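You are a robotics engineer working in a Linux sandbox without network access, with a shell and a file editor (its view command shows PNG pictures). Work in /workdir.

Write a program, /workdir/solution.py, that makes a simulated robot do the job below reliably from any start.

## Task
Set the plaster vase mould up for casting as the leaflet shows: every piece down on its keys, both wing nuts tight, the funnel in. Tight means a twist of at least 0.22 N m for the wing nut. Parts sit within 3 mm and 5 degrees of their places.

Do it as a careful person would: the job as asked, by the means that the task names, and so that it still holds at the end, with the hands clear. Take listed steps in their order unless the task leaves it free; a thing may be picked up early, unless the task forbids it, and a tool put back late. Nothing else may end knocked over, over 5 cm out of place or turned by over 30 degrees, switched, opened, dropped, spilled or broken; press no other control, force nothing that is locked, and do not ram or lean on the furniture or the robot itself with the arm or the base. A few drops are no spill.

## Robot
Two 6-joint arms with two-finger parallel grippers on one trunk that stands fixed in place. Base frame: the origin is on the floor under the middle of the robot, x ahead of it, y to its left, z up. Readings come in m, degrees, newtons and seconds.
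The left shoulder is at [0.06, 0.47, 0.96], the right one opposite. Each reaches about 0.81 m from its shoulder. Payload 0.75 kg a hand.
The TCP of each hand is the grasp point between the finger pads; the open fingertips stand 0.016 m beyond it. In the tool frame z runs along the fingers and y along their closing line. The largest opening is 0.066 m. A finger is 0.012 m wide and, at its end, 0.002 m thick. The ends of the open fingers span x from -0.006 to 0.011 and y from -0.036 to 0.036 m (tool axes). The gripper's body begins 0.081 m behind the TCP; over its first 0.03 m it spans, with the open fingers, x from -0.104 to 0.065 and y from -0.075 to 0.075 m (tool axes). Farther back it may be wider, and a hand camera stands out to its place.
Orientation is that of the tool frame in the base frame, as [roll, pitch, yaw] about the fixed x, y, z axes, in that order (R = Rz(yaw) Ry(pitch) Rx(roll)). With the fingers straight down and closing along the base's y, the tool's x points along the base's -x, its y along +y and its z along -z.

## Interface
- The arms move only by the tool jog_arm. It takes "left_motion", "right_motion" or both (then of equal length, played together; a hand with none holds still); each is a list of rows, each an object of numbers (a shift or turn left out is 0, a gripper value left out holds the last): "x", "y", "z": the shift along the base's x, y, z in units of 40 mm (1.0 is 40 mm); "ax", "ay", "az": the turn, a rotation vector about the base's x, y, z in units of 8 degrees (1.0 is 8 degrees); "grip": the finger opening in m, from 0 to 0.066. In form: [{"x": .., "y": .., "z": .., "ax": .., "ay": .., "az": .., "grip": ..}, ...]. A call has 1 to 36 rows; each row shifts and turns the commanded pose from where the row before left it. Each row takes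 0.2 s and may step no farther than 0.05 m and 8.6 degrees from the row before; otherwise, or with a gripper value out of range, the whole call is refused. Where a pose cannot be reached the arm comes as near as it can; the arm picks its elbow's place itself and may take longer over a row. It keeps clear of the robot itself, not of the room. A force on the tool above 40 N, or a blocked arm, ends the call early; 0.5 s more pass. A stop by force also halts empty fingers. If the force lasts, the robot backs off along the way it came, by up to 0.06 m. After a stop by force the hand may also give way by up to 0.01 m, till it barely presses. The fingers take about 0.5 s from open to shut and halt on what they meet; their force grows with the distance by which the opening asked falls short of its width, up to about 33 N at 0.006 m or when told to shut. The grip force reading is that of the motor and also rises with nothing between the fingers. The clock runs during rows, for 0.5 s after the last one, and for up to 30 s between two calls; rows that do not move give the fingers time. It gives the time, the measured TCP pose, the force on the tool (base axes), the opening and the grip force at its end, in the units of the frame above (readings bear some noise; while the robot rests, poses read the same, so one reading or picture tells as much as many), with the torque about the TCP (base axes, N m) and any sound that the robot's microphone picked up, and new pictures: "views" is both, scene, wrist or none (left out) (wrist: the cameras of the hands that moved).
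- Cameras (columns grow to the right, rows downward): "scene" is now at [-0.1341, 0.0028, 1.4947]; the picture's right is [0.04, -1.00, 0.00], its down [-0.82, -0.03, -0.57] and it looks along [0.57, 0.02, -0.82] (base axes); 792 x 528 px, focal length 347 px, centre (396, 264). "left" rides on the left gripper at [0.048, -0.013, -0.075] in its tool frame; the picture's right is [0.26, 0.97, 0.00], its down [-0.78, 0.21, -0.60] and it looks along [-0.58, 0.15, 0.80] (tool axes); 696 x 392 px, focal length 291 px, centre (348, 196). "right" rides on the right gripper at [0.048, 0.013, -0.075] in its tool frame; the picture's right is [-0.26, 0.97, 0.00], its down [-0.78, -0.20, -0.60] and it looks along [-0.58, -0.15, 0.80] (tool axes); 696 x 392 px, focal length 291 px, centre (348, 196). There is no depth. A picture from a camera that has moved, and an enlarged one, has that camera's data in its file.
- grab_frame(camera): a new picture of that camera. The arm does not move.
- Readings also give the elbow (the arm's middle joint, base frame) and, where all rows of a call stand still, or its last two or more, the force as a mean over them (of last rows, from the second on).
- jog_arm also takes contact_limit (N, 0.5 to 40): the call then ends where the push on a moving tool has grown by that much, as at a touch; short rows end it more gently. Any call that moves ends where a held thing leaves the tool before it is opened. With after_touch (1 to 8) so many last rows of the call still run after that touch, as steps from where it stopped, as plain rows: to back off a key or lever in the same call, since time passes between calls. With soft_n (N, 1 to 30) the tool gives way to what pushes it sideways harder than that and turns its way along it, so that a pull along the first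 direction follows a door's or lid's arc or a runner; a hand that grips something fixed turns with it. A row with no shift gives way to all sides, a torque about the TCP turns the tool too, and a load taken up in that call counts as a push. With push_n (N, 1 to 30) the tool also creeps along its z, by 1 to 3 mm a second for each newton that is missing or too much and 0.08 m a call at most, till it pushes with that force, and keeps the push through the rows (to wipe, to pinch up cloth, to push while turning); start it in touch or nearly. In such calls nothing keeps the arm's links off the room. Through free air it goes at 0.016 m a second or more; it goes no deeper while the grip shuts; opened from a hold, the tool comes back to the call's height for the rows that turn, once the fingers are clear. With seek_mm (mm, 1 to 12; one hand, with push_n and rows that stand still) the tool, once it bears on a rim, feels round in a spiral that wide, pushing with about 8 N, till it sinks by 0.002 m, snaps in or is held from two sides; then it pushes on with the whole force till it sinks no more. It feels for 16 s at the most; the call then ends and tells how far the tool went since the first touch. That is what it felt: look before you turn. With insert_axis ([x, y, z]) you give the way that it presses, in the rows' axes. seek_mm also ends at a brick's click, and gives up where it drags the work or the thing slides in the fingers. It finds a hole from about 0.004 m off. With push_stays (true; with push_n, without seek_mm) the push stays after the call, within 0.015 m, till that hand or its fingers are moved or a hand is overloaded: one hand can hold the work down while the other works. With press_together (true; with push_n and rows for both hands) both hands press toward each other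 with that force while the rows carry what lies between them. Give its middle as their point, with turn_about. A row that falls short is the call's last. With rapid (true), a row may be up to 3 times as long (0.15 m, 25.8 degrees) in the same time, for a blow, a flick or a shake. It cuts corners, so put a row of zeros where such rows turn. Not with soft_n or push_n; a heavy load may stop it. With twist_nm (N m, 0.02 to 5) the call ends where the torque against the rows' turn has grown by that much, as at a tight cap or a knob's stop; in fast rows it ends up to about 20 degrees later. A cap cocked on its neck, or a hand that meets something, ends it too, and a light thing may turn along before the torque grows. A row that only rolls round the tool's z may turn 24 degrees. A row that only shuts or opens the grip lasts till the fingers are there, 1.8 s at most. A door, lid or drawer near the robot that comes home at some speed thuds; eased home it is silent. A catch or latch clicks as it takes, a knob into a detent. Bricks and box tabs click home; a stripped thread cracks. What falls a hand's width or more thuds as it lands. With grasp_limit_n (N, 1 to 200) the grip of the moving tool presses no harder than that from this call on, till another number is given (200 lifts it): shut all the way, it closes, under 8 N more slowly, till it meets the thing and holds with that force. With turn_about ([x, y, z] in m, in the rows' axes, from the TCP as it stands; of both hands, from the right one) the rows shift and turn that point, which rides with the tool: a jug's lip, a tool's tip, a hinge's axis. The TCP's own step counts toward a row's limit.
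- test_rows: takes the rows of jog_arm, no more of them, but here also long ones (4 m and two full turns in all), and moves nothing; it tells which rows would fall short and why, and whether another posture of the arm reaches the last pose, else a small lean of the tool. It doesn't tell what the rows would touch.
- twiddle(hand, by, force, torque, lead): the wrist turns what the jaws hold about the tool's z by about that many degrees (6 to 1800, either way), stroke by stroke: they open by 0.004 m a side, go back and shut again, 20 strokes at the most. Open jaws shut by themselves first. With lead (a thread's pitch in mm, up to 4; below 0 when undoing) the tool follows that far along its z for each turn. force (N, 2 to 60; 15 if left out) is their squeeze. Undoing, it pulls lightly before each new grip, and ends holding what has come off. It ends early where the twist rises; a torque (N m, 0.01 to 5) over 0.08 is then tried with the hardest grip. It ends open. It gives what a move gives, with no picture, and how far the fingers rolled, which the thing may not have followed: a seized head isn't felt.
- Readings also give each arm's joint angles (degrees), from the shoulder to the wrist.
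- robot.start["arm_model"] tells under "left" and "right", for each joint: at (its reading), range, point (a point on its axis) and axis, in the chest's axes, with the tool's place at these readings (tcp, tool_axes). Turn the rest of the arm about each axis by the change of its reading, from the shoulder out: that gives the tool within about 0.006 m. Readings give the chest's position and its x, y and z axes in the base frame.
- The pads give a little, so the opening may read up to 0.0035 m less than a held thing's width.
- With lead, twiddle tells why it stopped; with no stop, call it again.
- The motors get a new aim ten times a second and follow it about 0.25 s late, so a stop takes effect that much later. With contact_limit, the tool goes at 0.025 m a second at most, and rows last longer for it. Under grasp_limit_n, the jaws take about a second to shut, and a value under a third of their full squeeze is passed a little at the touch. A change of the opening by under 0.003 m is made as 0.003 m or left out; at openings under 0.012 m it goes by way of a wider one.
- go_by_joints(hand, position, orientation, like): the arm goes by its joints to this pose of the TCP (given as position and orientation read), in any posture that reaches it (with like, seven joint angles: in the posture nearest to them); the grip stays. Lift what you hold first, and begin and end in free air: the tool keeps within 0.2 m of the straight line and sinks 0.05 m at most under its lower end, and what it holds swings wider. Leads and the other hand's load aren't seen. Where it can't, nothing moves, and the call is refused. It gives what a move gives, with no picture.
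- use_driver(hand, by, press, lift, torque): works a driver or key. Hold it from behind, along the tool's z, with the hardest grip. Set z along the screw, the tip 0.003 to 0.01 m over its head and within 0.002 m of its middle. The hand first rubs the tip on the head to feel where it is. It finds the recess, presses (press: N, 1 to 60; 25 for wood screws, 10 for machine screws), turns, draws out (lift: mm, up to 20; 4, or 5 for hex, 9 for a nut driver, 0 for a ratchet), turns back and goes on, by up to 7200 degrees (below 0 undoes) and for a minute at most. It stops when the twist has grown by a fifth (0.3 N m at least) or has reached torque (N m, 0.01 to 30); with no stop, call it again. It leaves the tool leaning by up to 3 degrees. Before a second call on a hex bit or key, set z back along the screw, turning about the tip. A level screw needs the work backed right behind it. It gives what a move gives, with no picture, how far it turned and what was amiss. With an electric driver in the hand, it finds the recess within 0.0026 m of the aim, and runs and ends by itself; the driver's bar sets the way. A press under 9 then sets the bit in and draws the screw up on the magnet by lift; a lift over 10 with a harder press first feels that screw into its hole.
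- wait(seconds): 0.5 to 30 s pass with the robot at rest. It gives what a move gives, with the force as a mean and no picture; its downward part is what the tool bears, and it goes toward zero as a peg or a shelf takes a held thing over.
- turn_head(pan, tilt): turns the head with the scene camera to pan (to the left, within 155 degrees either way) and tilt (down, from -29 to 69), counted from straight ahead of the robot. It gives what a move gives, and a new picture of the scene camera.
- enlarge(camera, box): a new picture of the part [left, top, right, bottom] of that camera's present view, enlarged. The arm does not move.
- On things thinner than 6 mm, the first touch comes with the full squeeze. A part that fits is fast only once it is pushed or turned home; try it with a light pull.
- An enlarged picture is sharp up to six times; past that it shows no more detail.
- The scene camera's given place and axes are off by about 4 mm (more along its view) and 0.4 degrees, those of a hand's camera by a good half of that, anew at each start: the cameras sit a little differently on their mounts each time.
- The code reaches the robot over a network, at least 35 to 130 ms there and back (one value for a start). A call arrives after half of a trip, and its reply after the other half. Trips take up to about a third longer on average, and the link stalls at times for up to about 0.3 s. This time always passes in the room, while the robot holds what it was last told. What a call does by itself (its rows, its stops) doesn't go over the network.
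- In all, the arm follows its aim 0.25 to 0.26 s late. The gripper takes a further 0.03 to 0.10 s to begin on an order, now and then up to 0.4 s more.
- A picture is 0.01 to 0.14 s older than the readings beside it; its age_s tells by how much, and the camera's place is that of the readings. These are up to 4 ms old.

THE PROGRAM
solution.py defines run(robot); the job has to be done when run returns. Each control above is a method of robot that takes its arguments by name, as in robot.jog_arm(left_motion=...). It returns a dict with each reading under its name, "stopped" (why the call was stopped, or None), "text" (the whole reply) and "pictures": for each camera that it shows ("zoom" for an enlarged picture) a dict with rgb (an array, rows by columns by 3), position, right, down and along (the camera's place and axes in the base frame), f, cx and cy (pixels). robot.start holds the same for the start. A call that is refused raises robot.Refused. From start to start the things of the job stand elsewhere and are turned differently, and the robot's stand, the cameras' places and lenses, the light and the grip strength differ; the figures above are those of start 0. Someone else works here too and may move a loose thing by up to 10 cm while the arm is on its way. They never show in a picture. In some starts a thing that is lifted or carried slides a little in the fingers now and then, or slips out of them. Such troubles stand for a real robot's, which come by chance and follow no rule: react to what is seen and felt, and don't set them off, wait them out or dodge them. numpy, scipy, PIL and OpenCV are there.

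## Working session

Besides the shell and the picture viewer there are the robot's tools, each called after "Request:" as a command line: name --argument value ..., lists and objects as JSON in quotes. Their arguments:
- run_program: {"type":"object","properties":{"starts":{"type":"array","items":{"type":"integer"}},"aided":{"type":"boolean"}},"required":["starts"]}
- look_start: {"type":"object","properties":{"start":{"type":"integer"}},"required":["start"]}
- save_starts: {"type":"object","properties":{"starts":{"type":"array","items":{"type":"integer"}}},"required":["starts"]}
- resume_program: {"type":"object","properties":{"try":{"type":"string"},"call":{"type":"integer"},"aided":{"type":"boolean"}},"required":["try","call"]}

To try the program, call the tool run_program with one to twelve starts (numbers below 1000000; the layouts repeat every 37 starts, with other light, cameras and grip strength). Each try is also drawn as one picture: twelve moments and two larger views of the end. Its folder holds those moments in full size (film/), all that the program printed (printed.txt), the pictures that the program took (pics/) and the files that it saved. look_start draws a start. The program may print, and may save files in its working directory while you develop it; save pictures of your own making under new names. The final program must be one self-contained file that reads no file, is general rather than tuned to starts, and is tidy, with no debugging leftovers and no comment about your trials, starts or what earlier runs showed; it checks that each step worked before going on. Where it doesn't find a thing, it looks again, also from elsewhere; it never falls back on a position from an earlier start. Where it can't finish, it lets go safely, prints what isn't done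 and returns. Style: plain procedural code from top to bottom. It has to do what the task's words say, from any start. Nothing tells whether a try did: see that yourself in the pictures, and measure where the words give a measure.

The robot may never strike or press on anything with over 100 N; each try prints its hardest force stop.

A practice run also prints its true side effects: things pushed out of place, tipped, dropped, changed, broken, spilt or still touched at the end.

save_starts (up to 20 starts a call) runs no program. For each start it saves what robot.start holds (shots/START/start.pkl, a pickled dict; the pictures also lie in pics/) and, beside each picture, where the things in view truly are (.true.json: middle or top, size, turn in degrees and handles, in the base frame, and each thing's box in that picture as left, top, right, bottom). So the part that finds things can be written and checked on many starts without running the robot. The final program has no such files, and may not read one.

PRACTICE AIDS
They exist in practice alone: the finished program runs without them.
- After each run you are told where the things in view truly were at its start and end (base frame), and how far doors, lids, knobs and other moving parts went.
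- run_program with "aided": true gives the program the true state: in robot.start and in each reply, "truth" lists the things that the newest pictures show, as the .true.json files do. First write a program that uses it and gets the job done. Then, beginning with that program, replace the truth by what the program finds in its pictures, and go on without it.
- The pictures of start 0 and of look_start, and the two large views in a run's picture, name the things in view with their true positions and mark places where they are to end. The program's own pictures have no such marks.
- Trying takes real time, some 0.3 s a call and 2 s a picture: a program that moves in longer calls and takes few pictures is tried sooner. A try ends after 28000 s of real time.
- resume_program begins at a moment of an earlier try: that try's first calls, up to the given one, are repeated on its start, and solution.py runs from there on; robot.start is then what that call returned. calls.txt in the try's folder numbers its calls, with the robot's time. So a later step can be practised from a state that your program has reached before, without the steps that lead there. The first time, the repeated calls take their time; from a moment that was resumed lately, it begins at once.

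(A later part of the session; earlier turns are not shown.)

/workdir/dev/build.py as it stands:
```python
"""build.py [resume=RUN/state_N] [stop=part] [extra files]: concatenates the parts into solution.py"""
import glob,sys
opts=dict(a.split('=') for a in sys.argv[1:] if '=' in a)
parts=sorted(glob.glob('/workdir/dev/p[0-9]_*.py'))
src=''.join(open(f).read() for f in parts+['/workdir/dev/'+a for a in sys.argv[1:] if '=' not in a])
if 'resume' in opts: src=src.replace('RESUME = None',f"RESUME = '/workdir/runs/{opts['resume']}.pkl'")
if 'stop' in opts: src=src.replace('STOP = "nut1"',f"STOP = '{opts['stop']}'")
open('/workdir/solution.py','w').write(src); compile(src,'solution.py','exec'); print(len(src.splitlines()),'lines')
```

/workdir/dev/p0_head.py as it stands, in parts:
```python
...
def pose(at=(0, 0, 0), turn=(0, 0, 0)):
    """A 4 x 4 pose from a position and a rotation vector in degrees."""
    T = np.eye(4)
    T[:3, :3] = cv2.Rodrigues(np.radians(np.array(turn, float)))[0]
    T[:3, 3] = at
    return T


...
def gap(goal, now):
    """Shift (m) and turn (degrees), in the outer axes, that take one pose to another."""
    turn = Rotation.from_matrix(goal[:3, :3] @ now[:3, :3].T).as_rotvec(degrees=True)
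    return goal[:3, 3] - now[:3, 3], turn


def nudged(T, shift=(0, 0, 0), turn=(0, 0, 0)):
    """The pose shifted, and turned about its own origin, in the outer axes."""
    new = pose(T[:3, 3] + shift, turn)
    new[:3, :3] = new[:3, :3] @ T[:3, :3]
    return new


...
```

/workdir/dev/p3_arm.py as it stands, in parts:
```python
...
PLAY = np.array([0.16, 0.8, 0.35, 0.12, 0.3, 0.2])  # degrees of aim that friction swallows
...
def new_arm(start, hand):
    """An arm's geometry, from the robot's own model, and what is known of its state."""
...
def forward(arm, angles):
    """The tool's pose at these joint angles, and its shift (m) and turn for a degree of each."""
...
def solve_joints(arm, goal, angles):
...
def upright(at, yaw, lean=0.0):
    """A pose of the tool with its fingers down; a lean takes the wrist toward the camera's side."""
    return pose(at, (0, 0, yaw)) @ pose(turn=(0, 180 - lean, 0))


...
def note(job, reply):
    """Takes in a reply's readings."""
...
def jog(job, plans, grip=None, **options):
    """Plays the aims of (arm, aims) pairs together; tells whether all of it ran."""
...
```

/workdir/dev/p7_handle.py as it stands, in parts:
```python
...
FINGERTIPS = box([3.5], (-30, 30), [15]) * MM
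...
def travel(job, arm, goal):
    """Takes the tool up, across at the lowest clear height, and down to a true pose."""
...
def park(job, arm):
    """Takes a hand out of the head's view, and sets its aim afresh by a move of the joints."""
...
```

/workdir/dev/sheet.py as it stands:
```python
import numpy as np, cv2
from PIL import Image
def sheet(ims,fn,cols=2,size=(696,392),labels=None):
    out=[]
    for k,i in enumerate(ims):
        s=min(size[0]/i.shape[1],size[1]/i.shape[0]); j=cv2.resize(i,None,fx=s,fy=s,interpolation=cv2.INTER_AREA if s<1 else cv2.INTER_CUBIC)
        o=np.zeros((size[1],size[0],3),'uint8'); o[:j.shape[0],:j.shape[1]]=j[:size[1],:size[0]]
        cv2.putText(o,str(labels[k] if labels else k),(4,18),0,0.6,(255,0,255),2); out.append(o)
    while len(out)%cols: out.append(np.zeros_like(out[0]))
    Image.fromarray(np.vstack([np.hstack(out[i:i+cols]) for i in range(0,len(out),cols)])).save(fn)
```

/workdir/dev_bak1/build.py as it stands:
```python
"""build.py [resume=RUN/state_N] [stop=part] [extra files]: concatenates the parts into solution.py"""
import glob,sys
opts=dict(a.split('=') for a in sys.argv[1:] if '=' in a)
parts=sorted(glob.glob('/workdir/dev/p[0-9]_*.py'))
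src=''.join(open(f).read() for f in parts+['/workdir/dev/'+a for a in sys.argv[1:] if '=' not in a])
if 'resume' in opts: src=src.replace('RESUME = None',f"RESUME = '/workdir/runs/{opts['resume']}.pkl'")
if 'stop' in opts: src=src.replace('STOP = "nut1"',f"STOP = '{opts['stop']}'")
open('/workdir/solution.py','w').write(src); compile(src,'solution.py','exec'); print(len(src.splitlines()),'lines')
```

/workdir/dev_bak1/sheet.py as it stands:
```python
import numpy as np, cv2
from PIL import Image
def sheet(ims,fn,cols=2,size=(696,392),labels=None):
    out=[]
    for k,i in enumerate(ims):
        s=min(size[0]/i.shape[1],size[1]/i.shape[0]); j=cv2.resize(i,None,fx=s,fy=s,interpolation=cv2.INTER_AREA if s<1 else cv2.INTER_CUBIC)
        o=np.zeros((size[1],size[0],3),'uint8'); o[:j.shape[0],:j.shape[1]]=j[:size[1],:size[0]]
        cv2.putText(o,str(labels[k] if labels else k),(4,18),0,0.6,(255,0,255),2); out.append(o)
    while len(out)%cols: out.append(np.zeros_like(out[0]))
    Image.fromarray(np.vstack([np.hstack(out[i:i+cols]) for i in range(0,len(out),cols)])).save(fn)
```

View /workdir/runs/015_start10/film.png

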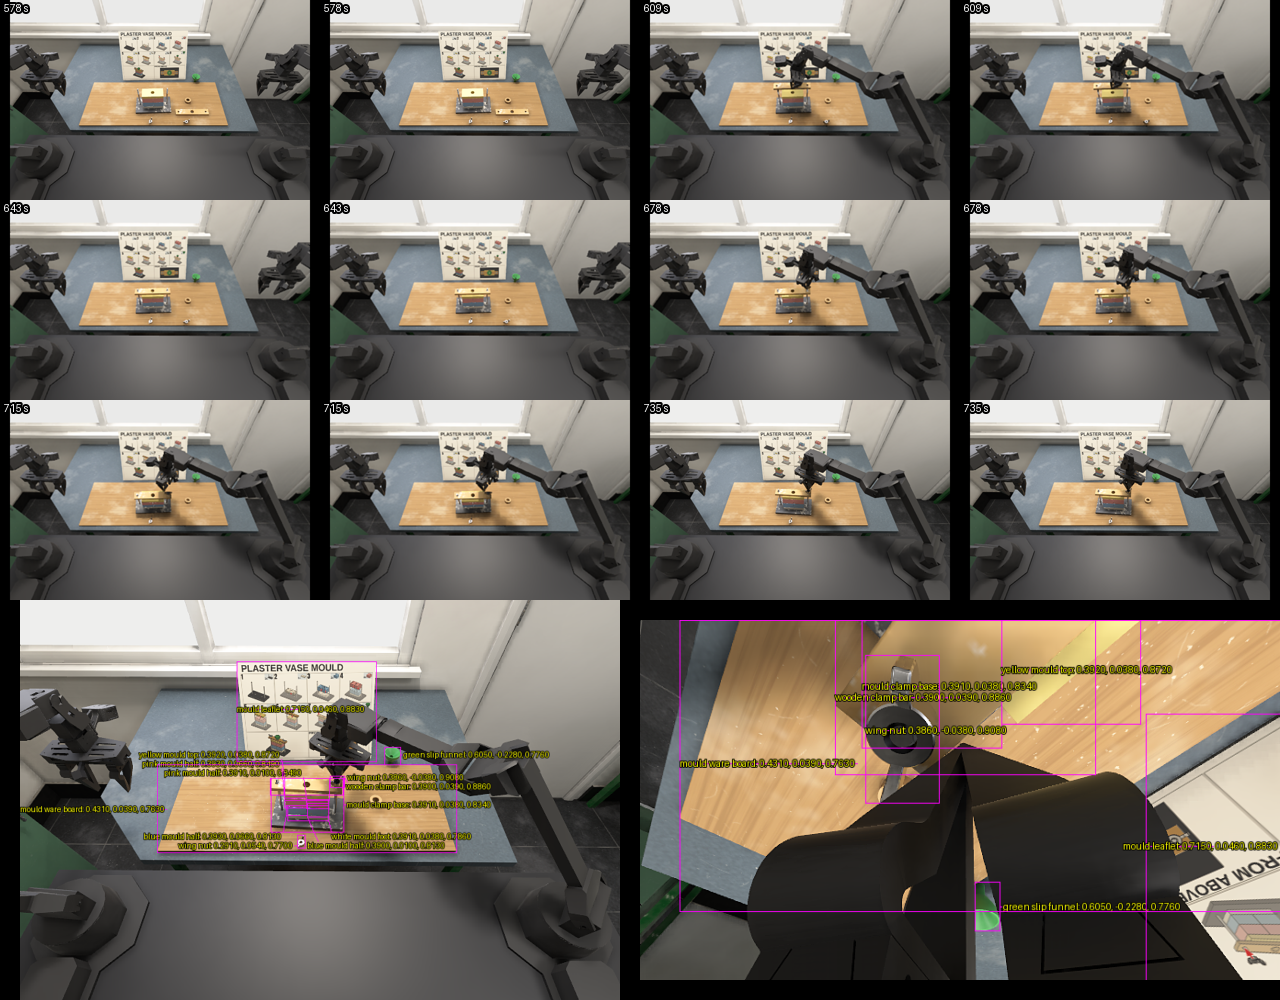

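```bash
cd /workdir
cut -c1-250 runs/014_start10/moves.txt | sed -E 's/ +/ /g; s/\[ /[/g; s/ \]/]/g' | tail -34; head -40 dev/x_id.py
```

```text
595.9 r 1 n10 want [-0.08 -0.33 -0.08 -0.27 -0.04 0.22] miss [0.15 -0.02 -0.28 -0.28 0.45 0.19] way [1 1 1 1 -1 -1] bias [-0.01 -0.9 -0.4 -0.19 -0.08 0.42] mm [0.5 -1.3 -1.] F [0.2, 0.6, 1.6]
597.8 r 1 n6 want [0. 2.35 0.16 2.44 -2.13 -2.78] miss [-0.08 -0.05 0.04 0.2 -0.01 -0.16] way [1 1 1 1 -1 -1] bias [0.06 -0.91 -0.54 -0.33 0.17 0.51] mm [-0.3 0.2 -0.3] F [-0.5, 0.4, 2.1]
601.1 r 1 n6 want [-0. -4.47 -0.44 -4.46 4.21 5.12] miss [0.08 0.08 -0.12 0.16 -0.36 0.05] way [1 -1 -1 -1 1 1] bias [0.02 -0.94 -0.52 -0.23 0.17 0.43] mm [-1.2 -1.4 -0.2] F [-0.3, -0.3, -3.6]
607.1 r 1 n26 want [14.67 26.37 -77.83 -17.24 45.32 34.96] miss [-0.23 -0.18 -0.37 0.29 -0.41 -0.56] way [1 1 -1 -1 1 1] bias [0.07 -0.9 -0.58 -0.15 -0.01 0.46] mm [-2.8 -1.2 -4.8] F [-4.9, -7.4, -2.2]
609.1 r 1 n3 want [-0.02 -1.34 2.93 0.5 -3.58 0.15] miss [0.01 -0.5 0.08 -0.06 0.23 0.] way [1 -1 1 1 -1 1] bias [-0.05 -0.99 -0.76 0. -0.22 0.1] mm [0.5 0.7 -4.6] F [6.5, 8.8, 0.8]
610.4 r 1 n3 want [0.01 -0.54 2.5 0.09 -2.1 -0.5] miss [0.03 -0.13 -0.08 -0.06 0.13 -0.21] way [1 -1 1 1 -1 -1] bias [-0.05 -1.28 -0.72 -0.03 -0.11 0.1] mm [0.2 0. -1.7] F [6.6, 8.7, -0.7]
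613.7 r 1 n10 want [-0.07 -0.14 -0.07 -0.23 0.16 -0.45] miss [-0.15 0.4 -0.35 0.26 0.46 0.03] way [1 1 1 1 -1 -1] bias [-0.03 -1.35 -0.76 -0.06 -0.04 -0.01] mm [-0.3 0.7 2.4] F [1.1, 0.6, 0.6]
615.8 r 0 n7 want [-0.15 0.55 2.06 0.44 -2.04 -0.52] miss [0.02 0.26 0.68 -0.29 -0.25 0.08] way [-1 1 1 1 -1 -1] bias [-0.11 -1.14 -0.94 0.07 0.22 0.01] mm [0.4 1.8 7.] F [0.7, 2.4, 9.3]
618.2 r 0 n5 want [-0.17 -0.36 2.74 0.2 -2.19 -0.78] miss [0. 0.53 0.76 -0.21 -0.2 0.05] way [-1 -1 1 1 -1 -1] bias [-0.11 -1.14 -0.94 0.07 0.22 0.01] mm [0.9 2.4 10.5] F [4.6, 6.1, 4.0]
620.0 r 1 n3 want [-0. -0.09 -1.09 -0.1 1.14 0.28] miss [0.12 0.13 -0.27 0.03 0.08 -0.03] way [-1 -1 -1 -1 1 1] bias [-0.11 -1.14 -0.94 0.07 0.22 0.01] mm [0.8 -1.2 -0.2] F [-1.1, -0.2, -2.9]
621.9 r 1 n3 want [-0.29 -0.42 0.73 0.39 0.14 -0.61] miss [0.08 -0.38 0.41 0.02 -0.4 0.3] way [-1 -1 1 1 1 -1] bias [-0.05 -1.08 -1.07 0.09 0.26 -0.01] mm [0.6 -0.5 -1.9] F [5.6, 8.0, -0.9]
623.3 r 1 n3 want [0.08 -0.37 0.52 0.03 -0.51 0.27] miss [0.08 -0.14 -0.13 0.04 0.46 0.06] way [-1 -1 1 1 -1 1] bias [-0.01 -1.27 -0.86 0.1 0.06 0.14] mm [1.5 0.2 -1.9] F [5.5, 8.5, 0.1]
625.8 r 0 n6 want [-0.02 0.06 2.34 0.2 -2.26 -0.72] miss [0.06 0.32 -0.21 0.21 0.1 -0.38] way [-1 -1 1 1 -1 -1] bias [0.03 -1.34 -0.93 0.12 0.32 0.17] mm [1. -1. 2.1] F [6.0, 5.9, -0.2]
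628.8 r 0 n9 want [0.07 1.16 2.59 0.14 -3.29 -1.37] miss [0.11 0.33 0.18 -0.24 -0.39 0.1] way [-1 1 1 1 -1 -1] bias [0.03 -1.34 -0.93 0.12 0.32 0.17] mm [0.2 -0.3 4.4] F [1.1, 1.5, 0.8]
631.0 r 0 n4 want [0. 0.49 0.51 -0.17 -0.8 -0.28] miss [0.14 0.33 0.2 -0.05 -0.17 0.06] way [-1 1 1 -1 -1 -1] bias [0.03 -1.34 -0.93 0.12 0.32 0.17] mm [1.4 -0.2 4.7] F [-0.3, -0.6, 5.6]
632.5 r 0 n1 want [0. 0. 0. 0. 0. 0.] miss [0.07 0.06 0.17 0.1 -0.39 0.01] way [0 0 0 0 0 0] bias [0.03 -1.34 -0.93 0.12 0.32 0.17] mm [0.4 -1. 1.3] F [-2.9, -3.6, -1.9]
635.7 r 1 n6 want [-0. -0.8 -4.27 -0.53 4.93 1.31] miss [0.01 0.23 -0.56 -0.35 0.05 0.21] way [0 -1 -1 -1 1 1] bias [0.03 -1.34 -0.93 0.12 0.32 0.17] mm [-1.8 -0.7 -0.8] F [0.2, -0.7, -3.2]
642.7 r 1 n31 want [-48.13 -65.67 74.56 -13.76 9.53 47.51] miss [-0.23 1.52 0.75 0.08 -0.37 -0.45] way [-1 -1 1 -1 -1 1] bias [0.03 -1.22 -1.29 -0.05 0.35 0.27] mm [0.8 0.8 10.3] F [3.2, -0.5, 2.3]
654.9 r 1 n40 want [50.32 44.24 -16.19 -0.06 -28.73 -59.78] miss [-0.06 -0.86 -0.51 -0.12 0.27 0.45] way [1 1 1 0 -1 -1] bias [0. 0. 0. 0. 0. 0.] mm [-3.3 -3.5 -8.] F [0.1, 0.9, 1.7]
657.1 r 1 n4 want [1.33 -0.12 0.26 -0.73 -3.6 0.7] miss [0.09 -0.18 -0.01 -0.02 -0.08 -0.26] way [1 -1 1 -1 -1 1] bias [-0.03 -0.66 -0.31 -0.06 0.14 0.25] mm [0.1 -1. -1.3] F [2.7, 3.7, -1.3]
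658.4 r 1 n3 want [0.09 0.67 0.19 -0.03 -1.12 -0.24] miss [0.09 -0.21 -0.05 0.08 -0.06 -0.03] way [1 1 1 -1 -1 -1] bias [0.02 -0.75 -0.31 -0.07 0.1 0.12] mm [0.1 -1.4 -1.7] F [1.0, 0.7, 1.1]
661.3 r 1 n9 want [-0. 3.36 0.46 -0.04 -3.82 0.06] miss [-0.08 0.13 -0.35 0.2 0.35 0.07] way [1 1 1 -1 -1 -1] bias [0.06 -0.86 -0.33 -0.03 0.07 0.1] mm [-0.6 -0.7 -0.3] F [-0.3, 0.3, 7.7]
664.5 r 1 n6 want [0. -3.98 -0.58 0.07 4.56 -0.1] miss [-0.03 0.17 -0.28 0.05 -0.17 0.34] way [1 -1 -1 -1 1 -1] bias [0.02 -0.79 -0.51 0.07 0.24 0.14] mm [-1.2 -1.7 0.1] F [0.6, -0.3, -2.5]
671.3 r 1 n30 want [-4.27 20.4 -66.02 0.53 45.19 43.64] miss [0.02 -0.13 1.14 -0.12 -0.77 -0.26] way [-1 -1 1 1 -1 1] bias [0.01 -0.7 -0.65 0.09 0.16 0.31] mm [0.3 0.9 4.8] F [3.3, 4.8, 1.8]
673.5 r 1 n3 want [0.41 1.04 -1.94 -1.37 2.06 0.21] miss [-0.1 -0.52 -0.62 -0.05 0.14 -0.12] way [1 1 -1 -1 1 1] bias [0.02 -0.77 0.29 0.03 -0.41 0.18] mm [-1.8 -0.5 -8.3] F [-4.9, -6.4, -2.3]
675.1 r 1 n4 want [-0.1 -0.93 4.42 -0.05 -4.48 0.] miss [0.16 -0.53 0.08 -0.01 0.38 -0.16] way [-1 -1 1 -1 -1 1] bias [-0.03 -1.09 -0.13 0.01 -0.34 0.12] mm [2. 0.1 -4.7] F [5.5, 7.5, 2.7]
678.5 r 1 n10 want [0.25 -1.51 1.98 -0.45 -1.27 -0.16] miss [-0.19 0.61 -1.11 -0.09 0.86 -0.09] way [1 1 1 1 -1 1] bias [0.05 -1.42 -0.09 -0. -0.15 0.04] mm [-2.1 0.8 0.1] F [1.9, 2.2, 1.5]
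681.2 r 1 n10 want [-0.19 0.61 -1.11 -0.09 0.86 -0.09] miss [-0.01 -0.24 0.08 -0.07 -0.18 0.02] way [1 1 1 1 -1 1] bias [-0.05 -1. -1. -0.05 0.51 -0.01] mm [-0.6 -0.2 -2.] F [-3.0, -3.9, -0.3]
683.0 r 0 n5 want [-0.01 -0.15 2.21 -0.08 -2.4 0.09] miss [-0.01 0.18 0.67 -0.02 -0.37 0.02] way [1 -1 1 1 -1 1] bias [-0.05 -1.12 -0.96 -0.08 0.42 0.] mm [0.6 1.1 5.3] F [3.8, 5.4, 1.7]
685.4 r 0 n5 want [-0.15 -0.14 1.92 0.03 -1.48 -0.45] miss [-0.1 0.41 0.86 0.14 -0.45 0.03] way [-1 -1 1 1 -1 -1] bias [-0.05 -1.12 -0.96 -0.08 0.42 0.] mm [0.8 1.8 8.6] F [3.8, 5.6, 3.5]
687.5 r 1 n3 want [0. -0.04 -1.21 0. 1.25 -0.04] miss [0.11 0.16 0.11 0.1 -0.33 0.09] way [-1 -1 -1 1 1 -1] bias [-0.05 -1.12 -0.96 -0.08 0.42 0.] mm [0.8 -1.5 2.1] F [-0.7, -0.8, -2.7]
689.5 r 1 n3 want [-0.37 0.05 -0.13 0.75 0.67 -0.44] miss [-0.05 0.15 0.75 0.29 -0.57 -0.06] way [-1 -1 -1 1 1 -1] bias [0. -1.04 -0.9 -0.03 0.26 0.05] mm [0.8 0.2 5.4] F [-0.4, -1.2, -2.2]
690.9 r 1 n3 want [-0.05 0.15 1.35 0.29 -1.19 -0.05] miss [0.11 -0.01 -0.52 -0.07 0.59 0.] way [-1 1 1 1 -1 -1] bias [-0.02 -0.97 -0.36 0.12 -0.12 0.02] mm [0.8 -0.4 -2.9] F [0.9, -0.2, 1.3]
693.3 r 0 n5 want [0.23 0.11 1.53 -0.67 -1.49 0.52] miss [0.21 -0.36 0.4 -0.05 -0.42 0.14] way [1 1 1 -1 -1 1] bias [0.03 -0.98 -0.68 0.08 0.27 0.02] mm [1.3 -1.3 -1.4] F [0.5, -0.5, 2.0]


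def run(robot):
    import pickle
    job=SimpleNamespace(robot=robot,arms=[new_arm(robot.start,h) for h in('left','right')])
    note(job,robot.start); log=[]
    arm=job.arms[1]; follow(job,[(arm,swept(arm,arm.angles,posture(arm,upright((0.3,0.45*arm.side,1.0),0))))])
    arm=job.arms[0]; T=upright((.38,.10,.96),-90); q0=posture(arm,T)
    follow(job,[(arm,swept(arm,arm.angles,q0))])
    note(job,robot.go_by_joints(hand=arm.name,position=T[:3,3].tolist(),orientation=Rotation.from_matrix(T[:3,:3]).as_euler('xyz',degrees=True).tolist()))
    arm.aim=T
    def go(tag,qs):
        jog(job,[(arm,[forward(arm,q)[0] for q in qs],None)]); log.append((tag,qs[-1],arm.angles,job.reply['time_s'],job.reply['left_joint angles'],arm.read,forward(arm,qs[-1])[0]))
    def wait(tag,s):
        note(job,robot.wait(seconds=s)); log.append((tag,log[-1][1],arm.angles,job.reply['time_s'],job.reply['left_joint angles'],arm.read,log[-1][6]))
    back=np.array([.8,-3,-1.5,1,1.5,1.5])
    for name,n,hold in(('fast',2,0),('mid',6,0),('slow',20,0),('midhold',6,6)):
        for k in range(10):
            go('back',[q0+back*s for s in(.5,1,1)])
            go(name,[q0+back*s for s in np.linspace(1,0,n+1)[1:]]+[q0]*hold)
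    for k in range(10):
        go('one',[q0+back*s for s in[.5,1,1,1]+list(np.linspace(1,0,7)[1:])]); wait('onewait',3)
    for k in range(12):
        q=q0+np.array([1,1,1,1,1,1])*.05*k
        go('ramp',[q+back*s for s in[.5,1,1,1]+list(np.linspace(1,0,7)[1:])])
    for k in range(10): go('null',[q])
    for k in range(5): go('null10',[q]*10)
    for k in range(10):
        go('gauss',[q0+back*.7*(-1)**i*(1-i/12) for i in range(12) for _ in range(2)]+[q0])
    pickle.dump(log,open('id.pkl','wb'))
```

```bash
cd /workdir/dev; cat > x_id.py <<'EOF'


def run(robot):
    import pickle
    job = SimpleNamespace(robot=robot, arms=[new_arm(robot.start, h) for h in ("left", "right")], poses={}, done=set())
    note(job, robot.start); log = []; rng = np.random.default_rng(1)
    for arm in job.arms: park(job, arm)
    for spot, (x, y, z) in enumerate([(0.48, 0.14, 0.97), (0.42, 0.3, 0.87)]):
        homes = [upright((x, y * arm.side, z), 0) for arm in job.arms]
        for arm, T in zip(job.arms, homes): travel(job, arm, T)
        for k in range(70):
            n = int(rng.integers(1, 6)); plans = []
            for arm, T in zip(job.arms, homes):
                goal = nudged(T, rng.uniform(-1, 1, 3) * (0.006, 0.006, 0.015), rng.uniform(-1, 1, 3) * 1.5 * (k % 2))
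                shift, turn = gap(goal, arm.aim)
                plans.append((arm, [nudged(arm.aim, shift * s, turn * s) for s in np.linspace(0, 1, n + 1)[1:]] + [goal] * 2))
            before = [arm.aim for arm in job.arms]
            jog(job, plans)
            for (arm, aims), b in zip(plans, before):
                log.append(dict(spot=spot, hand=arm.name, aims=[b] + aims, read=arm.read, q=arm.angles, F=job.reply[arm.name + "_ft_force"], M=job.reply[arm.name + "_moment"], t=job.reply["time_s"], text=job.reply["text"] if k == 0 else ""))
    pickle.dump((log, job.arms), open("id.pkl", "wb"))
EOF
python3 build.py x_id.py
```

```text
1526 lines
```

Request:
run_program --starts '[10,3]'

```text
start 10: the program ran to its end; ended at 250 s after 148 calls; force stops 0; side effects: none; picture: runs/016_start10/film.png
truly, at the start (base frame, m): mould clamp base middle [0.471, 0.04, 0.834], turned -90.0 degrees; white mould foot middle [0.286, 0.264, 0.772], turned 78.0 degrees; blue mould half middle [0.429, 0.219, 0.781], turned -90.0 degrees; blue mould half middle [0.529, 0.32, 0.781], turned 0.0 degrees; pink mould half middle [0.529, 0.22, 0.781], turned 90.0 degrees; pink mould half middle [0.429, 0.319, 0.781], turned 0.0 degrees; yellow mould top middle [0.521, -0.258, 0.768], turned -103.0 degrees; wooden clamp bar middle [0.358, 0.055, 0.766], turned 89.0 degrees; green slip funnel middle [0.605, -0.228, 0.776], turned 18.0 degrees; wing nut middle [0.291, 0.054, 0.77], turned 160.0 degrees; wing nut middle [0.289, -0.138, 0.77], turned 110.0 degrees; mould ware board middle [0.431, 0.039, 0.763], turned -90.0 degrees; mould leaflet middle [0.715, 0.046, 0.883], turned -88.0 degrees
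truly, at the end (base frame, m): mould clamp base middle [0.471, 0.04, 0.834], turned -90.0 degrees; white mould foot middle [0.286, 0.264, 0.772], turned 78.0 degrees; blue mould half middle [0.429, 0.219, 0.781], turned -90.0 degrees; blue mould half middle [0.529, 0.32, 0.781], turned 0.0 degrees; pink mould half middle [0.529, 0.22, 0.781], turned 90.0 degrees; pink mould half middle [0.438, 0.401, 0.781], turned 9.0 degrees; yellow mould top middle [0.521, -0.258, 0.768], turned -103.0 degrees; wooden clamp bar middle [0.358, 0.055, 0.766], turned 89.0 degrees; green slip funnel middle [0.605, -0.228, 0.776], turned 18.0 degrees; wing nut middle [0.291, 0.054, 0.77], turned 160.0 degrees; wing nut middle [0.289, -0.138, 0.77], turned 110.0 degrees; mould ware board middle [0.431, 0.039, 0.763], turned -90.0 degrees; mould leaflet middle [0.715, 0.046, 0.883], turned -88.0 degrees

start 3: the program ran to its end; ended at 255 s after 148 calls; force stops 0; side effects: none; picture: runs/016_start3/film.png
truly, at the start (base frame, m): mould clamp base middle [0.469, -0.032, 0.834], turned -15.0 degrees; white mould foot middle [0.324, 0.138, 0.772], turned -90.0 degrees; blue mould half middle [0.424, 0.118, 0.781], turned -90.0 degrees; blue mould half middle [0.523, 0.219, 0.781], turned 0.0 degrees; pink mould half middle [0.524, 0.119, 0.781], turned 90.0 degrees; pink mould half middle [0.423, 0.219, 0.781], turned 0.0 degrees; yellow mould top middle [0.521, -0.359, 0.768], turned 134.0 degrees; wooden clamp bar middle [0.325, -0.062, 0.766], turned -90.0 degrees; green slip funnel middle [0.339, -0.393, 0.786], turned -174.0 degrees; wing nut middle [0.28, -0.357, 0.77], turned -107.0 degrees; wing nut middle [0.414, -0.359, 0.77], turned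 -105.0 degrees; mould ware board middle [0.425, -0.061, 0.763], turned -90.0 degrees; mould leaflet middle [0.737, -0.021, 0.883], turned -90.0 degrees
truly, at the end (base frame, m): mould clamp base middle [0.469, -0.032, 0.834], turned -15.0 degrees; white mould foot middle [0.324, 0.138, 0.772], turned -90.0 degrees; blue mould half middle [0.424, 0.118, 0.781], turned -90.0 degrees; blue mould half middle [0.523, 0.219, 0.781], turned 0.0 degrees; pink mould half middle [0.524, 0.119, 0.781], turned 90.0 degrees; pink mould half middle [0.423, 0.219, 0.781], turned 0.0 degrees; yellow mould top middle [0.521, -0.359, 0.768], turned 134.0 degrees; wooden clamp bar middle [0.325, -0.062, 0.766], turned -90.0 degrees; green slip funnel middle [0.339, -0.393, 0.786], turned -174.0 degrees; wing nut middle [0.28, -0.357, 0.77], turned -107.0 degrees; wing nut middle [0.414, -0.359, 0.77], turned -105.0 degrees; mould ware board middle [0.425, -0.061, 0.763], turned -90.0 degrees; mould leaflet middle [0.737, -0.021, 0.883], turned -90.0 degrees
```

```bash
cd /workdir/dev; cat > t_id.py <<'EOF'
exec(open('/workdir/dev/tools.py').read())
from scipy.optimize import least_squares
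for st in (10,3):
  log,arms=pickle.load(open(f'/workdir/runs/016_start{st}/id.pkl','rb'))
  for arm in arms:
    for spot in (0,1):
        L=[l for l in log if l['hand']==arm.name and l['spot']==spot]
        A=[np.array([solve_joints(arm,a,l['q']) for a in l['aims']]) for l in L]
        Q=np.array([l['q'] for l in L]); lead=np.array([a[-1] for a in A])-Q
        tau=[]
        for l in L:
            T,J=forward(arm,l['q']); tau.append(np.degrees(J[:3]).T@np.array(l['F'])+J[3:].T@np.array(l['M']))
        tau=np.array(tau); d=np.diff(Q,axis=0,prepend=Q[:1])
        J=forward(arm,Q.mean(0))[1]
        print(st,arm.name,spot,Q.mean(0).round())
        res=np.zeros_like(lead)
        for j in range(6):
            up,dn=d[:,j]>.15,d[:,j]<-.15
            p=np.polyfit(tau[:,j],lead[:,j],1); res[:,j]=lead[:,j]-np.polyval(p,tau[:,j])
            print('   q%d lead+ %.2f±%.2f lead- %.2f±%.2f | tau+ %.2f±%.2f tau- %.2f±%.2f | deg/Nm %.2f res %.2f n %d %d'%(j+1,lead[up,j].mean(),lead[up,j].std(),lead[dn,j].mean(),lead[dn,j].std(),tau[up,j].mean(),tau[up,j].std(),tau[dn,j].mean(),tau[dn,j].std(),p[0],res[:,j].std(),up.sum(),dn.sum())) if spot==0 or st==10 and arm.name=='left' else 0
        print('   cart res',(res@J.T).std(0)*[1000,1000,1000,1,1,1])
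EOF
python3 t_id.py
```

```text
10 left 0 [38. 40. 48.  0. 93. 38.]
   q1 lead+ 0.12±0.09 lead- -0.08±0.08 | tau+ -0.07±0.25 tau- 0.02±0.35 | deg/Nm -0.05 res 0.14 n 20 22
   q2 lead+ -0.71±0.24 lead- -2.22±0.54 | tau+ 0.35±0.67 tau- -0.31±0.54 | deg/Nm 0.50 res 0.68 n 17 19
   q3 lead+ 0.13±0.36 lead- -0.44±0.44 | tau+ -1.64±0.53 tau- 1.22±0.77 | deg/Nm -0.20 res 0.41 n 31 33
   q4 lead+ 0.16±0.14 lead- -0.10±0.16 | tau+ -0.04±0.12 tau- 0.01±0.10 | deg/Nm -0.08 res 0.18 n 27 28
   q5 lead+ -0.04±0.28 lead- -0.21±0.26 | tau+ 0.54±0.93 tau- -1.07±0.81 | deg/Nm 0.07 res 0.29 n 34 32
   q6 lead+ 0.26±0.16 lead- -0.01±0.14 | tau+ -0.01±0.02 tau- 0.01±0.02 | deg/Nm -4.06 res 0.19 n 29 28
   cart res [0.92   0.9124 6.2177 0.4235 0.5529 0.185 ]
10 left 1 [ 25.  18. 106.   0.  58.  25.]
   q1 lead+ 0.16±0.11 lead- -0.08±0.13 | tau+ -0.10±0.17 tau- 0.06±0.19 | deg/Nm -0.27 res 0.16 n 27 30
   q2 lead+ -0.34±0.13 lead- -1.68±0.13 | tau+ -0.26±0.34 tau- 0.51±0.48 | deg/Nm -0.56 res 0.48 n 18 14
   q3 lead+ 0.01±0.24 lead- -0.92±0.24 | tau+ -0.76±0.41 tau- 0.86±0.32 | deg/Nm -0.48 res 0.29 n 29 23
   q4 lead+ 0.10±0.18 lead- -0.20±0.15 | tau+ -0.03±0.08 tau- 0.02±0.08 | deg/Nm -0.20 res 0.22 n 26 29
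   q5 lead+ 0.38±0.21 lead- 0.01±0.26 | tau+ -0.01±0.44 tau- -0.16±0.35 | deg/Nm 0.18 res 0.29 n 30 32
   q6 lead+ 0.42±0.22 lead- 0.06±0.26 | tau+ 0.02±0.02 tau- -0.02±0.02 | deg/Nm 3.19 res 0.28 n 33 34
   cart res [1.5567 1.1176 3.6956 0.3088 0.5094 0.199 ]
10 right 0 [38. 40. 50.  0. 92. 38.]
   q1 lead+ 0.05±0.11 lead- -0.11±0.08 | tau+ -0.07±0.24 tau- 0.07±0.25 | deg/Nm -0.14 res 0.12 n 25 20
   q2 lead+ -0.12±0.40 lead- -1.67±0.32 | tau+ 0.47±0.51 tau- -0.14±0.61 | deg/Nm 0.51 res 0.65 n 20 19
   q3 lead+ -1.02±0.65 lead- -1.67±0.52 | tau+ -1.34±1.03 tau- 1.34±0.77 | deg/Nm -0.21 res 0.57 n 31 30
   q4 lead+ 0.14±0.12 lead- -0.13±0.12 | tau+ 0.02±0.10 tau- 0.00±0.09 | deg/Nm 0.18 res 0.17 n 26 24
   q5 lead+ 0.68±0.34 lead- 0.34±0.41 | tau+ 0.71±0.90 tau- -0.90±0.96 | deg/Nm 0.06 res 0.40 n 33 35
   q6 lead+ 0.06±0.16 lead- -0.25±0.13 | tau+ -0.02±0.02 tau- 0.01±0.02 | deg/Nm -3.67 res 0.21 n 28 23
   cart res [0.8391 1.0899 5.9035 0.4088 0.5087 0.2113]
10 right 1 [ 25.  18. 106.  -0.  57.  25.]
   cart res [1.3977 1.0959 3.8883 0.3167 0.5264 0.1751]
3 left 0 [38. 40. 48. -0. 93. 38.]
   q1 lead+ 0.13±0.10 lead- -0.09±0.10 | tau+ -0.04±0.32 tau- 0.06±0.25 | deg/Nm -0.17 res 0.14 n 22 28
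   q2 lead+ -0.60±0.40 lead- -2.28±0.33 | tau+ 0.71±0.46 tau- -0.14±0.44 | deg/Nm 0.71 res 0.66 n 21 20
   q3 lead+ 0.07±0.53 lead- -0.51±0.67 | tau+ -1.27±0.86 tau- 1.29±0.67 | deg/Nm -0.23 res 0.61 n 34 30
   q4 lead+ 0.16±0.09 lead- -0.11±0.13 | tau+ 0.01±0.11 tau- 0.02±0.12 | deg/Nm -0.05 res 0.18 n 24 27
   q5 lead+ 0.00±0.37 lead- -0.27±0.36 | tau+ 0.61±0.81 tau- -0.94±0.88 | deg/Nm 0.11 res 0.40 n 35 31
   q6 lead+ 0.24±0.17 lead- -0.02±0.18 | tau+ -0.01±0.02 tau- 0.01±0.02 | deg/Nm -1.08 res 0.20 n 29 29
   cart res [1.1905 0.9933 5.1774 0.3873 0.4436 0.1931]
3 left 1 [ 25.  18. 105.   0.  58.  25.]
   cart res [1.5146 1.1285 3.8312 0.3094 0.5255 0.1864]
3 right 0 [38. 40. 50.  0. 92. 38.]
   q1 lead+ 0.14±0.08 lead- -0.10±0.10 | tau+ -0.01±0.21 tau- -0.01±0.26 | deg/Nm -0.05 res 0.15 n 21 20
   q2 lead+ -0.20±0.51 lead- -1.77±0.40 | tau+ 0.35±0.71 tau- -0.06±0.70 | deg/Nm 0.31 res 0.74 n 19 19
   q3 lead+ -0.69±0.54 lead- -1.48±0.68 | tau+ -1.35±0.69 tau- 1.22±0.65 | deg/Nm -0.28 res 0.62 n 33 31
   q4 lead+ 0.11±0.11 lead- -0.13±0.12 | tau+ -0.01±0.09 tau- -0.00±0.09 | deg/Nm -0.24 res 0.16 n 23 23
   q5 lead+ 0.46±0.42 lead- 0.15±0.33 | tau+ 0.57±0.89 tau- -0.92±0.80 | deg/Nm 0.08 res 0.40 n 33 34
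   q6 lead+ 0.07±0.17 lead- -0.17±0.15 | tau+ -0.00±0.02 tau- 0.00±0.02 | deg/Nm -2.30 res 0.20 n 32 29
   cart res [0.9236 1.3147 6.9067 0.4603 0.5978 0.196 ]
3 right 1 [ 25.  18. 106.  -0.  57.  25.]
   cart res [1.6734 1.1461 3.9373 0.3306 0.5709 0.1985]
```

```bash
cd /workdir/dev; cat > t_id.py <<'EOF'
exec(open('/workdir/dev/tools.py').read())
from scipy.optimize import least_squares
np.set_printoptions(precision=2)
for st in (10,):
  log,arms=pickle.load(open(f'/workdir/runs/016_start{st}/id.pkl','rb'))
  for arm in arms:
    for spot in (0,1):
        L=[l for l in log if l['hand']==arm.name and l['spot']==spot]
        A=[np.array([solve_joints(arm,a,l['q']) for a in l['aims']]) for l in L]
        Q=np.array([l['q'] for l in L]); J=forward(arm,Q.mean(0))[1]
        def sim(p):
            out=[]; q=Q[0]
            for a in A:
                for x in a: q=np.clip(q,x-p[:6]-p[6:],x-p[:6]+p[6:])
                out.append(q)
            return np.array(out)
        r=least_squares(lambda p:(sim(p)-Q)[3:].ravel(),np.r_[np.mean([a[-1] for a in A]-Q,0),PLAY])
        res=(Q-sim(r.x))[3:]; c=res@J.T*[1000,1000,1000,1,1,1]
        az=np.arctan2(*(L[0]['read'][:2,3]-arm.shoulder[:2])[::-1]); R=pose(turn=(0,0,np.degrees(az)))[:3,:3]
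        c=np.c_[c[:,:3]@R,c[:,3:]@R]
        print(st,arm.name,spot,'bias',r.x[:6],'play',r.x[6:],'res',res.std(0),'\n  cart(radial,tang,z)',c.std(0),'autocorr',np.array([np.corrcoef(c[1:,j],c[:-1,j])[0,1] for j in range(6)]))
        if spot==0:
            print(np.corrcoef(res.T))
            if arm.name=='left':
              for k in range(20,44): print(len(A[k])-3,(A[k][-1]-A[k][0]).round(1),c[k-3].round(1), res[k-3])
EOF
python3 t_id.py
```

```text
10 left 0 bias [ 0.01 -1.48 -0.15  0.02 -0.12  0.12] play [0.12 0.84 0.3  0.14 0.13 0.15] res [0.09 0.22 0.38 0.14 0.26 0.15] 
  cart(radial,tang,z) [0.64 0.72 1.18 0.14 0.16 0.13] autocorr [0.34 0.33 0.2  0.22 0.11 0.09]
[[ 1.   -0.14  0.18 -0.54 -0.23  0.51]
 [-0.14  1.   -0.83 -0.01  0.69 -0.11]
 [ 0.18 -0.83  1.   -0.02 -0.88  0.1 ]
 [-0.54 -0.01 -0.02  1.    0.04 -0.36]
 [-0.23  0.69 -0.88  0.04  1.   -0.08]
 [ 0.51 -0.11  0.1  -0.36 -0.08  1.  ]]
1 [ 0.2 -2.   0.4  0.4  2.9 -0.1] [ 0.2 -0.6  0.6 -0.  -0.1 -0. ] [ 0.04 -0.07  0.01  0.04 -0.06 -0.  ]
4 [-1.1 -0.6  4.7  1.8 -3.7 -0.4] [ 0.5 -0.   0.8 -0.  -0.3  0.1] [-0.02 -0.15  0.12  0.05 -0.26  0.06]
4 [ 0.2  2.6 -4.9 -1.8  2.  -0.5] [-0.4 -0.2  0.  -0.2  0.2 -0.1] [-0.06  0.07 -0.13  0.21  0.23 -0.16]
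1 [ 0.  -2.8  4.7  0.3 -3.8  1.4] [ 0.2  0.4  0.2 -0.   0.   0.2] [-0.04  0.07 -0.16  0.01  0.09  0.15]
5 [ 0.3  1.9 -5.4 -0.3  5.3 -1. ] [-1.1  0.8 -1.9  0.2 -0.  -0.1] [-0.02 -0.37  1.02 -0.19 -0.67 -0.09]
2 [ 0.5  0.3 -3.1 -0.2  3.3 -0.8] [-0.4 -0.2  0.2  0.   0.   0. ] [ 0.02 -0.11  0.15  0.   -0.04  0.06]
3 [-0.   1.   3.2  0.2 -4.7  1.3] [-0.1 -0.   1.6 -0.  -0.2 -0. ] [-0.   -0.21  0.07  0.   -0.04 -0.04]
1 [-0.6 -1.8  2.5 -0.9 -1.3 -1.4] [-0.6 -0.5  0.4 -0.  -0.   0. ] [ 0.04 -0.21  0.31  0.04 -0.13  0.08]
5 [-0.1  1.6 -3.5  0.9  2.4  0.7] [-0.8  0.5  0.6  0.1  0.  -0. ] [ 0.   -0.2   0.24 -0.15 -0.01 -0.04]
2 [-0.6 -1.9  1.3  0.7 -0.2 -0.8] [-0.4  0.   0.6  0.1  0.1 -0.1] [ 0.05  0.02 -0.15 -0.14  0.25 -0.02]
1 [ 0.8 -1.3  2.  -0.7 -0.   0.9] [-1.2 -0.4  0.5 -0.1 -0.1 -0.2] [ 0.02 -0.5   0.8   0.08 -0.43 -0.16]
3 [ 1.   2.2 -2.7 -0.5  0.5  2.4] [-0.7  0.   1.3  0.2 -0.1 -0.1] [ 0.06 -0.3   0.28 -0.17 -0.06 -0.07]
1 [-1.3  0.8 -0.2  0.5 -0.5 -2.8] [ 0.2  1.7  1.1  0.1 -0.2  0.2] [-0.15 -0.12 -0.01 -0.06 -0.04  0.01]
5 [ 1.6  0.1  0.2 -0.7  1.2  2.6] [ 0.8  0.1  1.1 -0.  -0.4 -0.2] [-0.02 -0.17  0.07  0.04 -0.29 -0.19]
3 [-0.7 -1.5  0.8  0.7 -0.8 -1.8] [ 0.3 -0.4  2.1 -0.2 -0.3 -0.1] [-0.01 -0.24  0.01  0.15 -0.1  -0.15]
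3 [ 0.1 -0.2  2.7  0.  -2.2 -1. ] [-0.1 -0.3  0.8 -0.2 -0.2  0.2] [-0.04 -0.24  0.28  0.19 -0.24  0.19]
2 [-0.4  3.  -8.9 -0.   5.6  0.7] [ 0.3  0.7  0.4 -0.1  0.1  0.2] [-0.11  0.24 -0.49  0.08  0.37  0.05]
1 [ 0.1  1.7 -2.9 -0.6  2.6  0.6] [ 0.2  1.6 -0.4  0.2  0.1  0.2] [-0.08  0.11 -0.12 -0.24  0.06  0.15]
4 [-0.  -1.9  5.4  0.6 -5.  -0.6] [ 0.2  1.2  0.8  0.1  0.1 -0. ] [-0.07  0.19 -0.49 -0.14  0.41 -0.11]
5 [ 0.6 -2.7  5.  -1.4 -2.2  0.7] [ 0.4 -0.4  0.6  0.1 -0.1 -0. ] [ 0.08  0.09 -0.28 -0.09  0.14  0.03]
5 [ 0.1  0.1 -2.5  1.4  2.3 -0.1] [-0.1 -0.9 -1.   0.1  0.   0. ] [ 0.15  0.01  0.18 -0.13 -0.14  0.15]
3 [-0.6  0.9 -0.4 -0.5  0.8 -0.9] [-0.1  0.5  2.2  0.1 -0.1 -0.2] [ 0.01 -0.09 -0.27 -0.15  0.29 -0.18]
2 [-0.2 -0.2  1.   0.5 -2.1  0.1] [ 0.3 -0.7  1.9  0.1 -0.1 -0.1] [ 0.11  0.01 -0.38 -0.09  0.29 -0.03]
3 [ 0.3 -0.7 -1.7 -0.5  3.7  0.8] [ 0.  -0.4  0.7  0.  -0.1  0.1] [ 0.04 -0.08  0.01 -0.   -0.02  0.11]
10 left 1 bias [ 0.04 -1.01 -0.49 -0.06  0.2   0.24] play [0.14 0.67 0.49 0.15 0.2  0.18] res [0.11 0.13 0.22 0.16 0.24 0.24] 
  cart(radial,tang,z) [0.88 0.66 0.87 0.14 0.19 0.15] autocorr [ 0.35  0.31  0.47  0.03  0.11 -0.08]
10 right 0 bias [-0.03 -0.87 -1.36  0.    0.52 -0.1 ] play [0.09 0.86 0.39 0.13 0.21 0.18] res [0.09 0.28 0.54 0.11 0.37 0.14] 
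  cart(radial,tang,z) [0.75 0.74 1.33 0.11 0.19 0.14] autocorr [ 0.39  0.52  0.14 -0.11  0.27  0.35]
[[ 1.    0.27 -0.3  -0.56  0.3   0.3 ]
 [ 0.27  1.   -0.88 -0.16  0.83 -0.15]
 [-0.3  -0.88  1.    0.29 -0.94  0.1 ]
 [-0.56 -0.16  0.29  1.   -0.28 -0.15]
 [ 0.3   0.83 -0.94 -0.28  1.   -0.12]
 [ 0.3  -0.15  0.1  -0.15 -0.12  1.  ]]
10 right 1 bias [ 0.08 -0.58 -1.02 -0.05  0.39  0.05] play [0.13 0.64 0.42 0.18 0.18 0.19] res [0.1  0.12 0.14 0.15 0.22 0.2 ] 
  cart(radial,tang,z) [0.86 0.6  0.8  0.13 0.2  0.15] autocorr [0.41 0.53 0.48 0.27 0.17 0.03]
```

```bash
cd /workdir/dev; ls ../runs/*/id.pkl; cat > t_id2.py <<'EOF'
exec(open('/workdir/dev/tools.py').read())
np.set_printoptions(precision=2)
f=sorted(glob.glob('/workdir/runs/00*/id.pkl')+glob.glob('/workdir/runs/01[0-2]*/id.pkl'))[-1]
log=pickle.load(open(f,'rb')); print(f)
import collections
by=collections.OrderedDict()
for l in log: by.setdefault(l[0],[]).append(np.concatenate(gap(l[5],l[6]))*[1000,1000,1000,1,1,1])
for k,v in by.items():
    v=np.array(v); print(k,len(v),'mean',v.mean(0),'std',v.std(0),'dstd',np.diff(v,axis=0).std(0)/1.414)
print(np.array(by['mid'])); print(np.array(by['null'])); print(np.array(by['null10']))
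EOF
python3 t_id2.py
```

```text
../runs/007_start0/id.pkl
../runs/008_start0/id.pkl
../runs/016_start10/id.pkl
../runs/016_start3/id.pkl
/workdir/runs/008_start0/id.pkl
back 40 mean [ -0.42   3.39 -23.5    2.26   1.74  -0.18] std [0.53 0.96 2.93 0.23 0.18 0.18] dstd [0.58 0.42 0.57 0.12 0.15 0.13]
fast 10 mean [-1.97 -0.75 -2.68  0.28  0.44  0.03] std [0.56 0.22 0.48 0.11 0.11 0.1 ] dstd [0.61 0.21 0.37 0.1  0.13 0.09]
mid 10 mean [-1.84 -0.11 -3.38  0.2   0.49  0.03] std [0.36 0.56 0.48 0.13 0.1  0.14] dstd [0.35 0.53 0.56 0.13 0.13 0.13]
slow 10 mean [-1.65  0.47 -7.4   0.5   0.53 -0.16] std [0.25 0.29 1.6  0.16 0.13 0.15] dstd [0.27 0.32 1.14 0.11 0.11 0.14]
midhold 10 mean [-2.14  1.09 -9.93  0.65  0.79 -0.24] std [0.47 0.39 0.6  0.09 0.05 0.1 ] dstd [0.54 0.22 0.53 0.08 0.06 0.12]
one 10 mean [ -2.35   2.02 -10.46   0.53   0.8   -0.32] std [0.17 0.32 0.73 0.09 0.13 0.13] dstd [0.16 0.29 0.9  0.09 0.14 0.15]
onewait 10 mean [ -2.19   2.42 -11.56   0.63   0.85  -0.3 ] std [0.25 0.32 0.56 0.08 0.12 0.15] dstd [0.27 0.29 0.65 0.09 0.11 0.17]
ramp 12 mean [ -2.17   2.66 -11.89   0.47   0.73  -0.32] std [0.29 0.33 0.65 0.08 0.12 0.12] dstd [0.28 0.33 0.44 0.08 0.17 0.1 ]
null 10 mean [ -1.65   3.71 -14.22   0.73   0.86  -0.24] std [0.13 0.17 0.36 0.05 0.05 0.  ] dstd [0.05 0.05 0.03 0.02 0.02 0.  ]
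null10 5 mean [ -1.58   4.19 -15.74   0.89   0.96  -0.24] std [0.05 0.19 0.34 0.06 0.05 0.  ] dstd [0.03 0.03 0.04 0.04 0.03 0.  ]
gauss 10 mean [ -2.2    5.22 -21.46   1.38   1.42  -0.28] std [0.72 0.45 1.04 0.1  0.15 0.13] dstd [0.62 0.49 1.24 0.11 0.18 0.09]
[[-2.3 -0.9 -3.2  0.4  0.6  0.1]
 [-1.6 -1.  -2.7  0.2  0.4  0. ]
 [-1.   0.7 -3.4  0.1  0.4 -0.1]
 [-1.9 -0.5 -3.4  0.3  0.5  0.1]
 [-1.6  0.2 -3.2  0.2  0.6  0. ]
 [-2.2 -0.2 -2.9  0.1  0.3 -0.3]
 [-2.1 -0.2 -4.5  0.4  0.6  0. ]
 [-2.1 -0.1 -3.3  0.1  0.5  0.2]
 [-1.8  0.2 -3.9  0.2  0.6  0.2]
 [-1.8  0.7 -3.3 -0.   0.4  0.1]]
[[ -1.52   3.43 -13.64   0.69   0.82  -0.24]
 [ -1.52   3.53 -13.74   0.69   0.82  -0.24]
 [ -1.52   3.53 -13.94   0.69   0.82  -0.24]
 [ -1.52   3.63 -14.04   0.69   0.82  -0.24]
 [ -1.52   3.63 -14.14   0.69   0.82  -0.24]
 [ -1.72   3.83 -14.34   0.69   0.82  -0.24]
 [ -1.72   3.83 -14.44   0.79   0.92  -0.24]
 [ -1.82   3.83 -14.54   0.79   0.92  -0.24]
 [ -1.82   3.93 -14.64   0.79   0.92  -0.24]
 [ -1.82   3.93 -14.74   0.79   0.92  -0.24]]
[[ -1.52   3.93 -15.24   0.79   0.92  -0.24]
 [ -1.52   4.03 -15.54   0.89   0.92  -0.24]
 [ -1.62   4.23 -15.74   0.89   0.92  -0.24]
 [ -1.62   4.33 -15.94   0.89   1.02  -0.24]
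 [ -1.62   4.43 -16.24   0.99   1.02  -0.24]]
```

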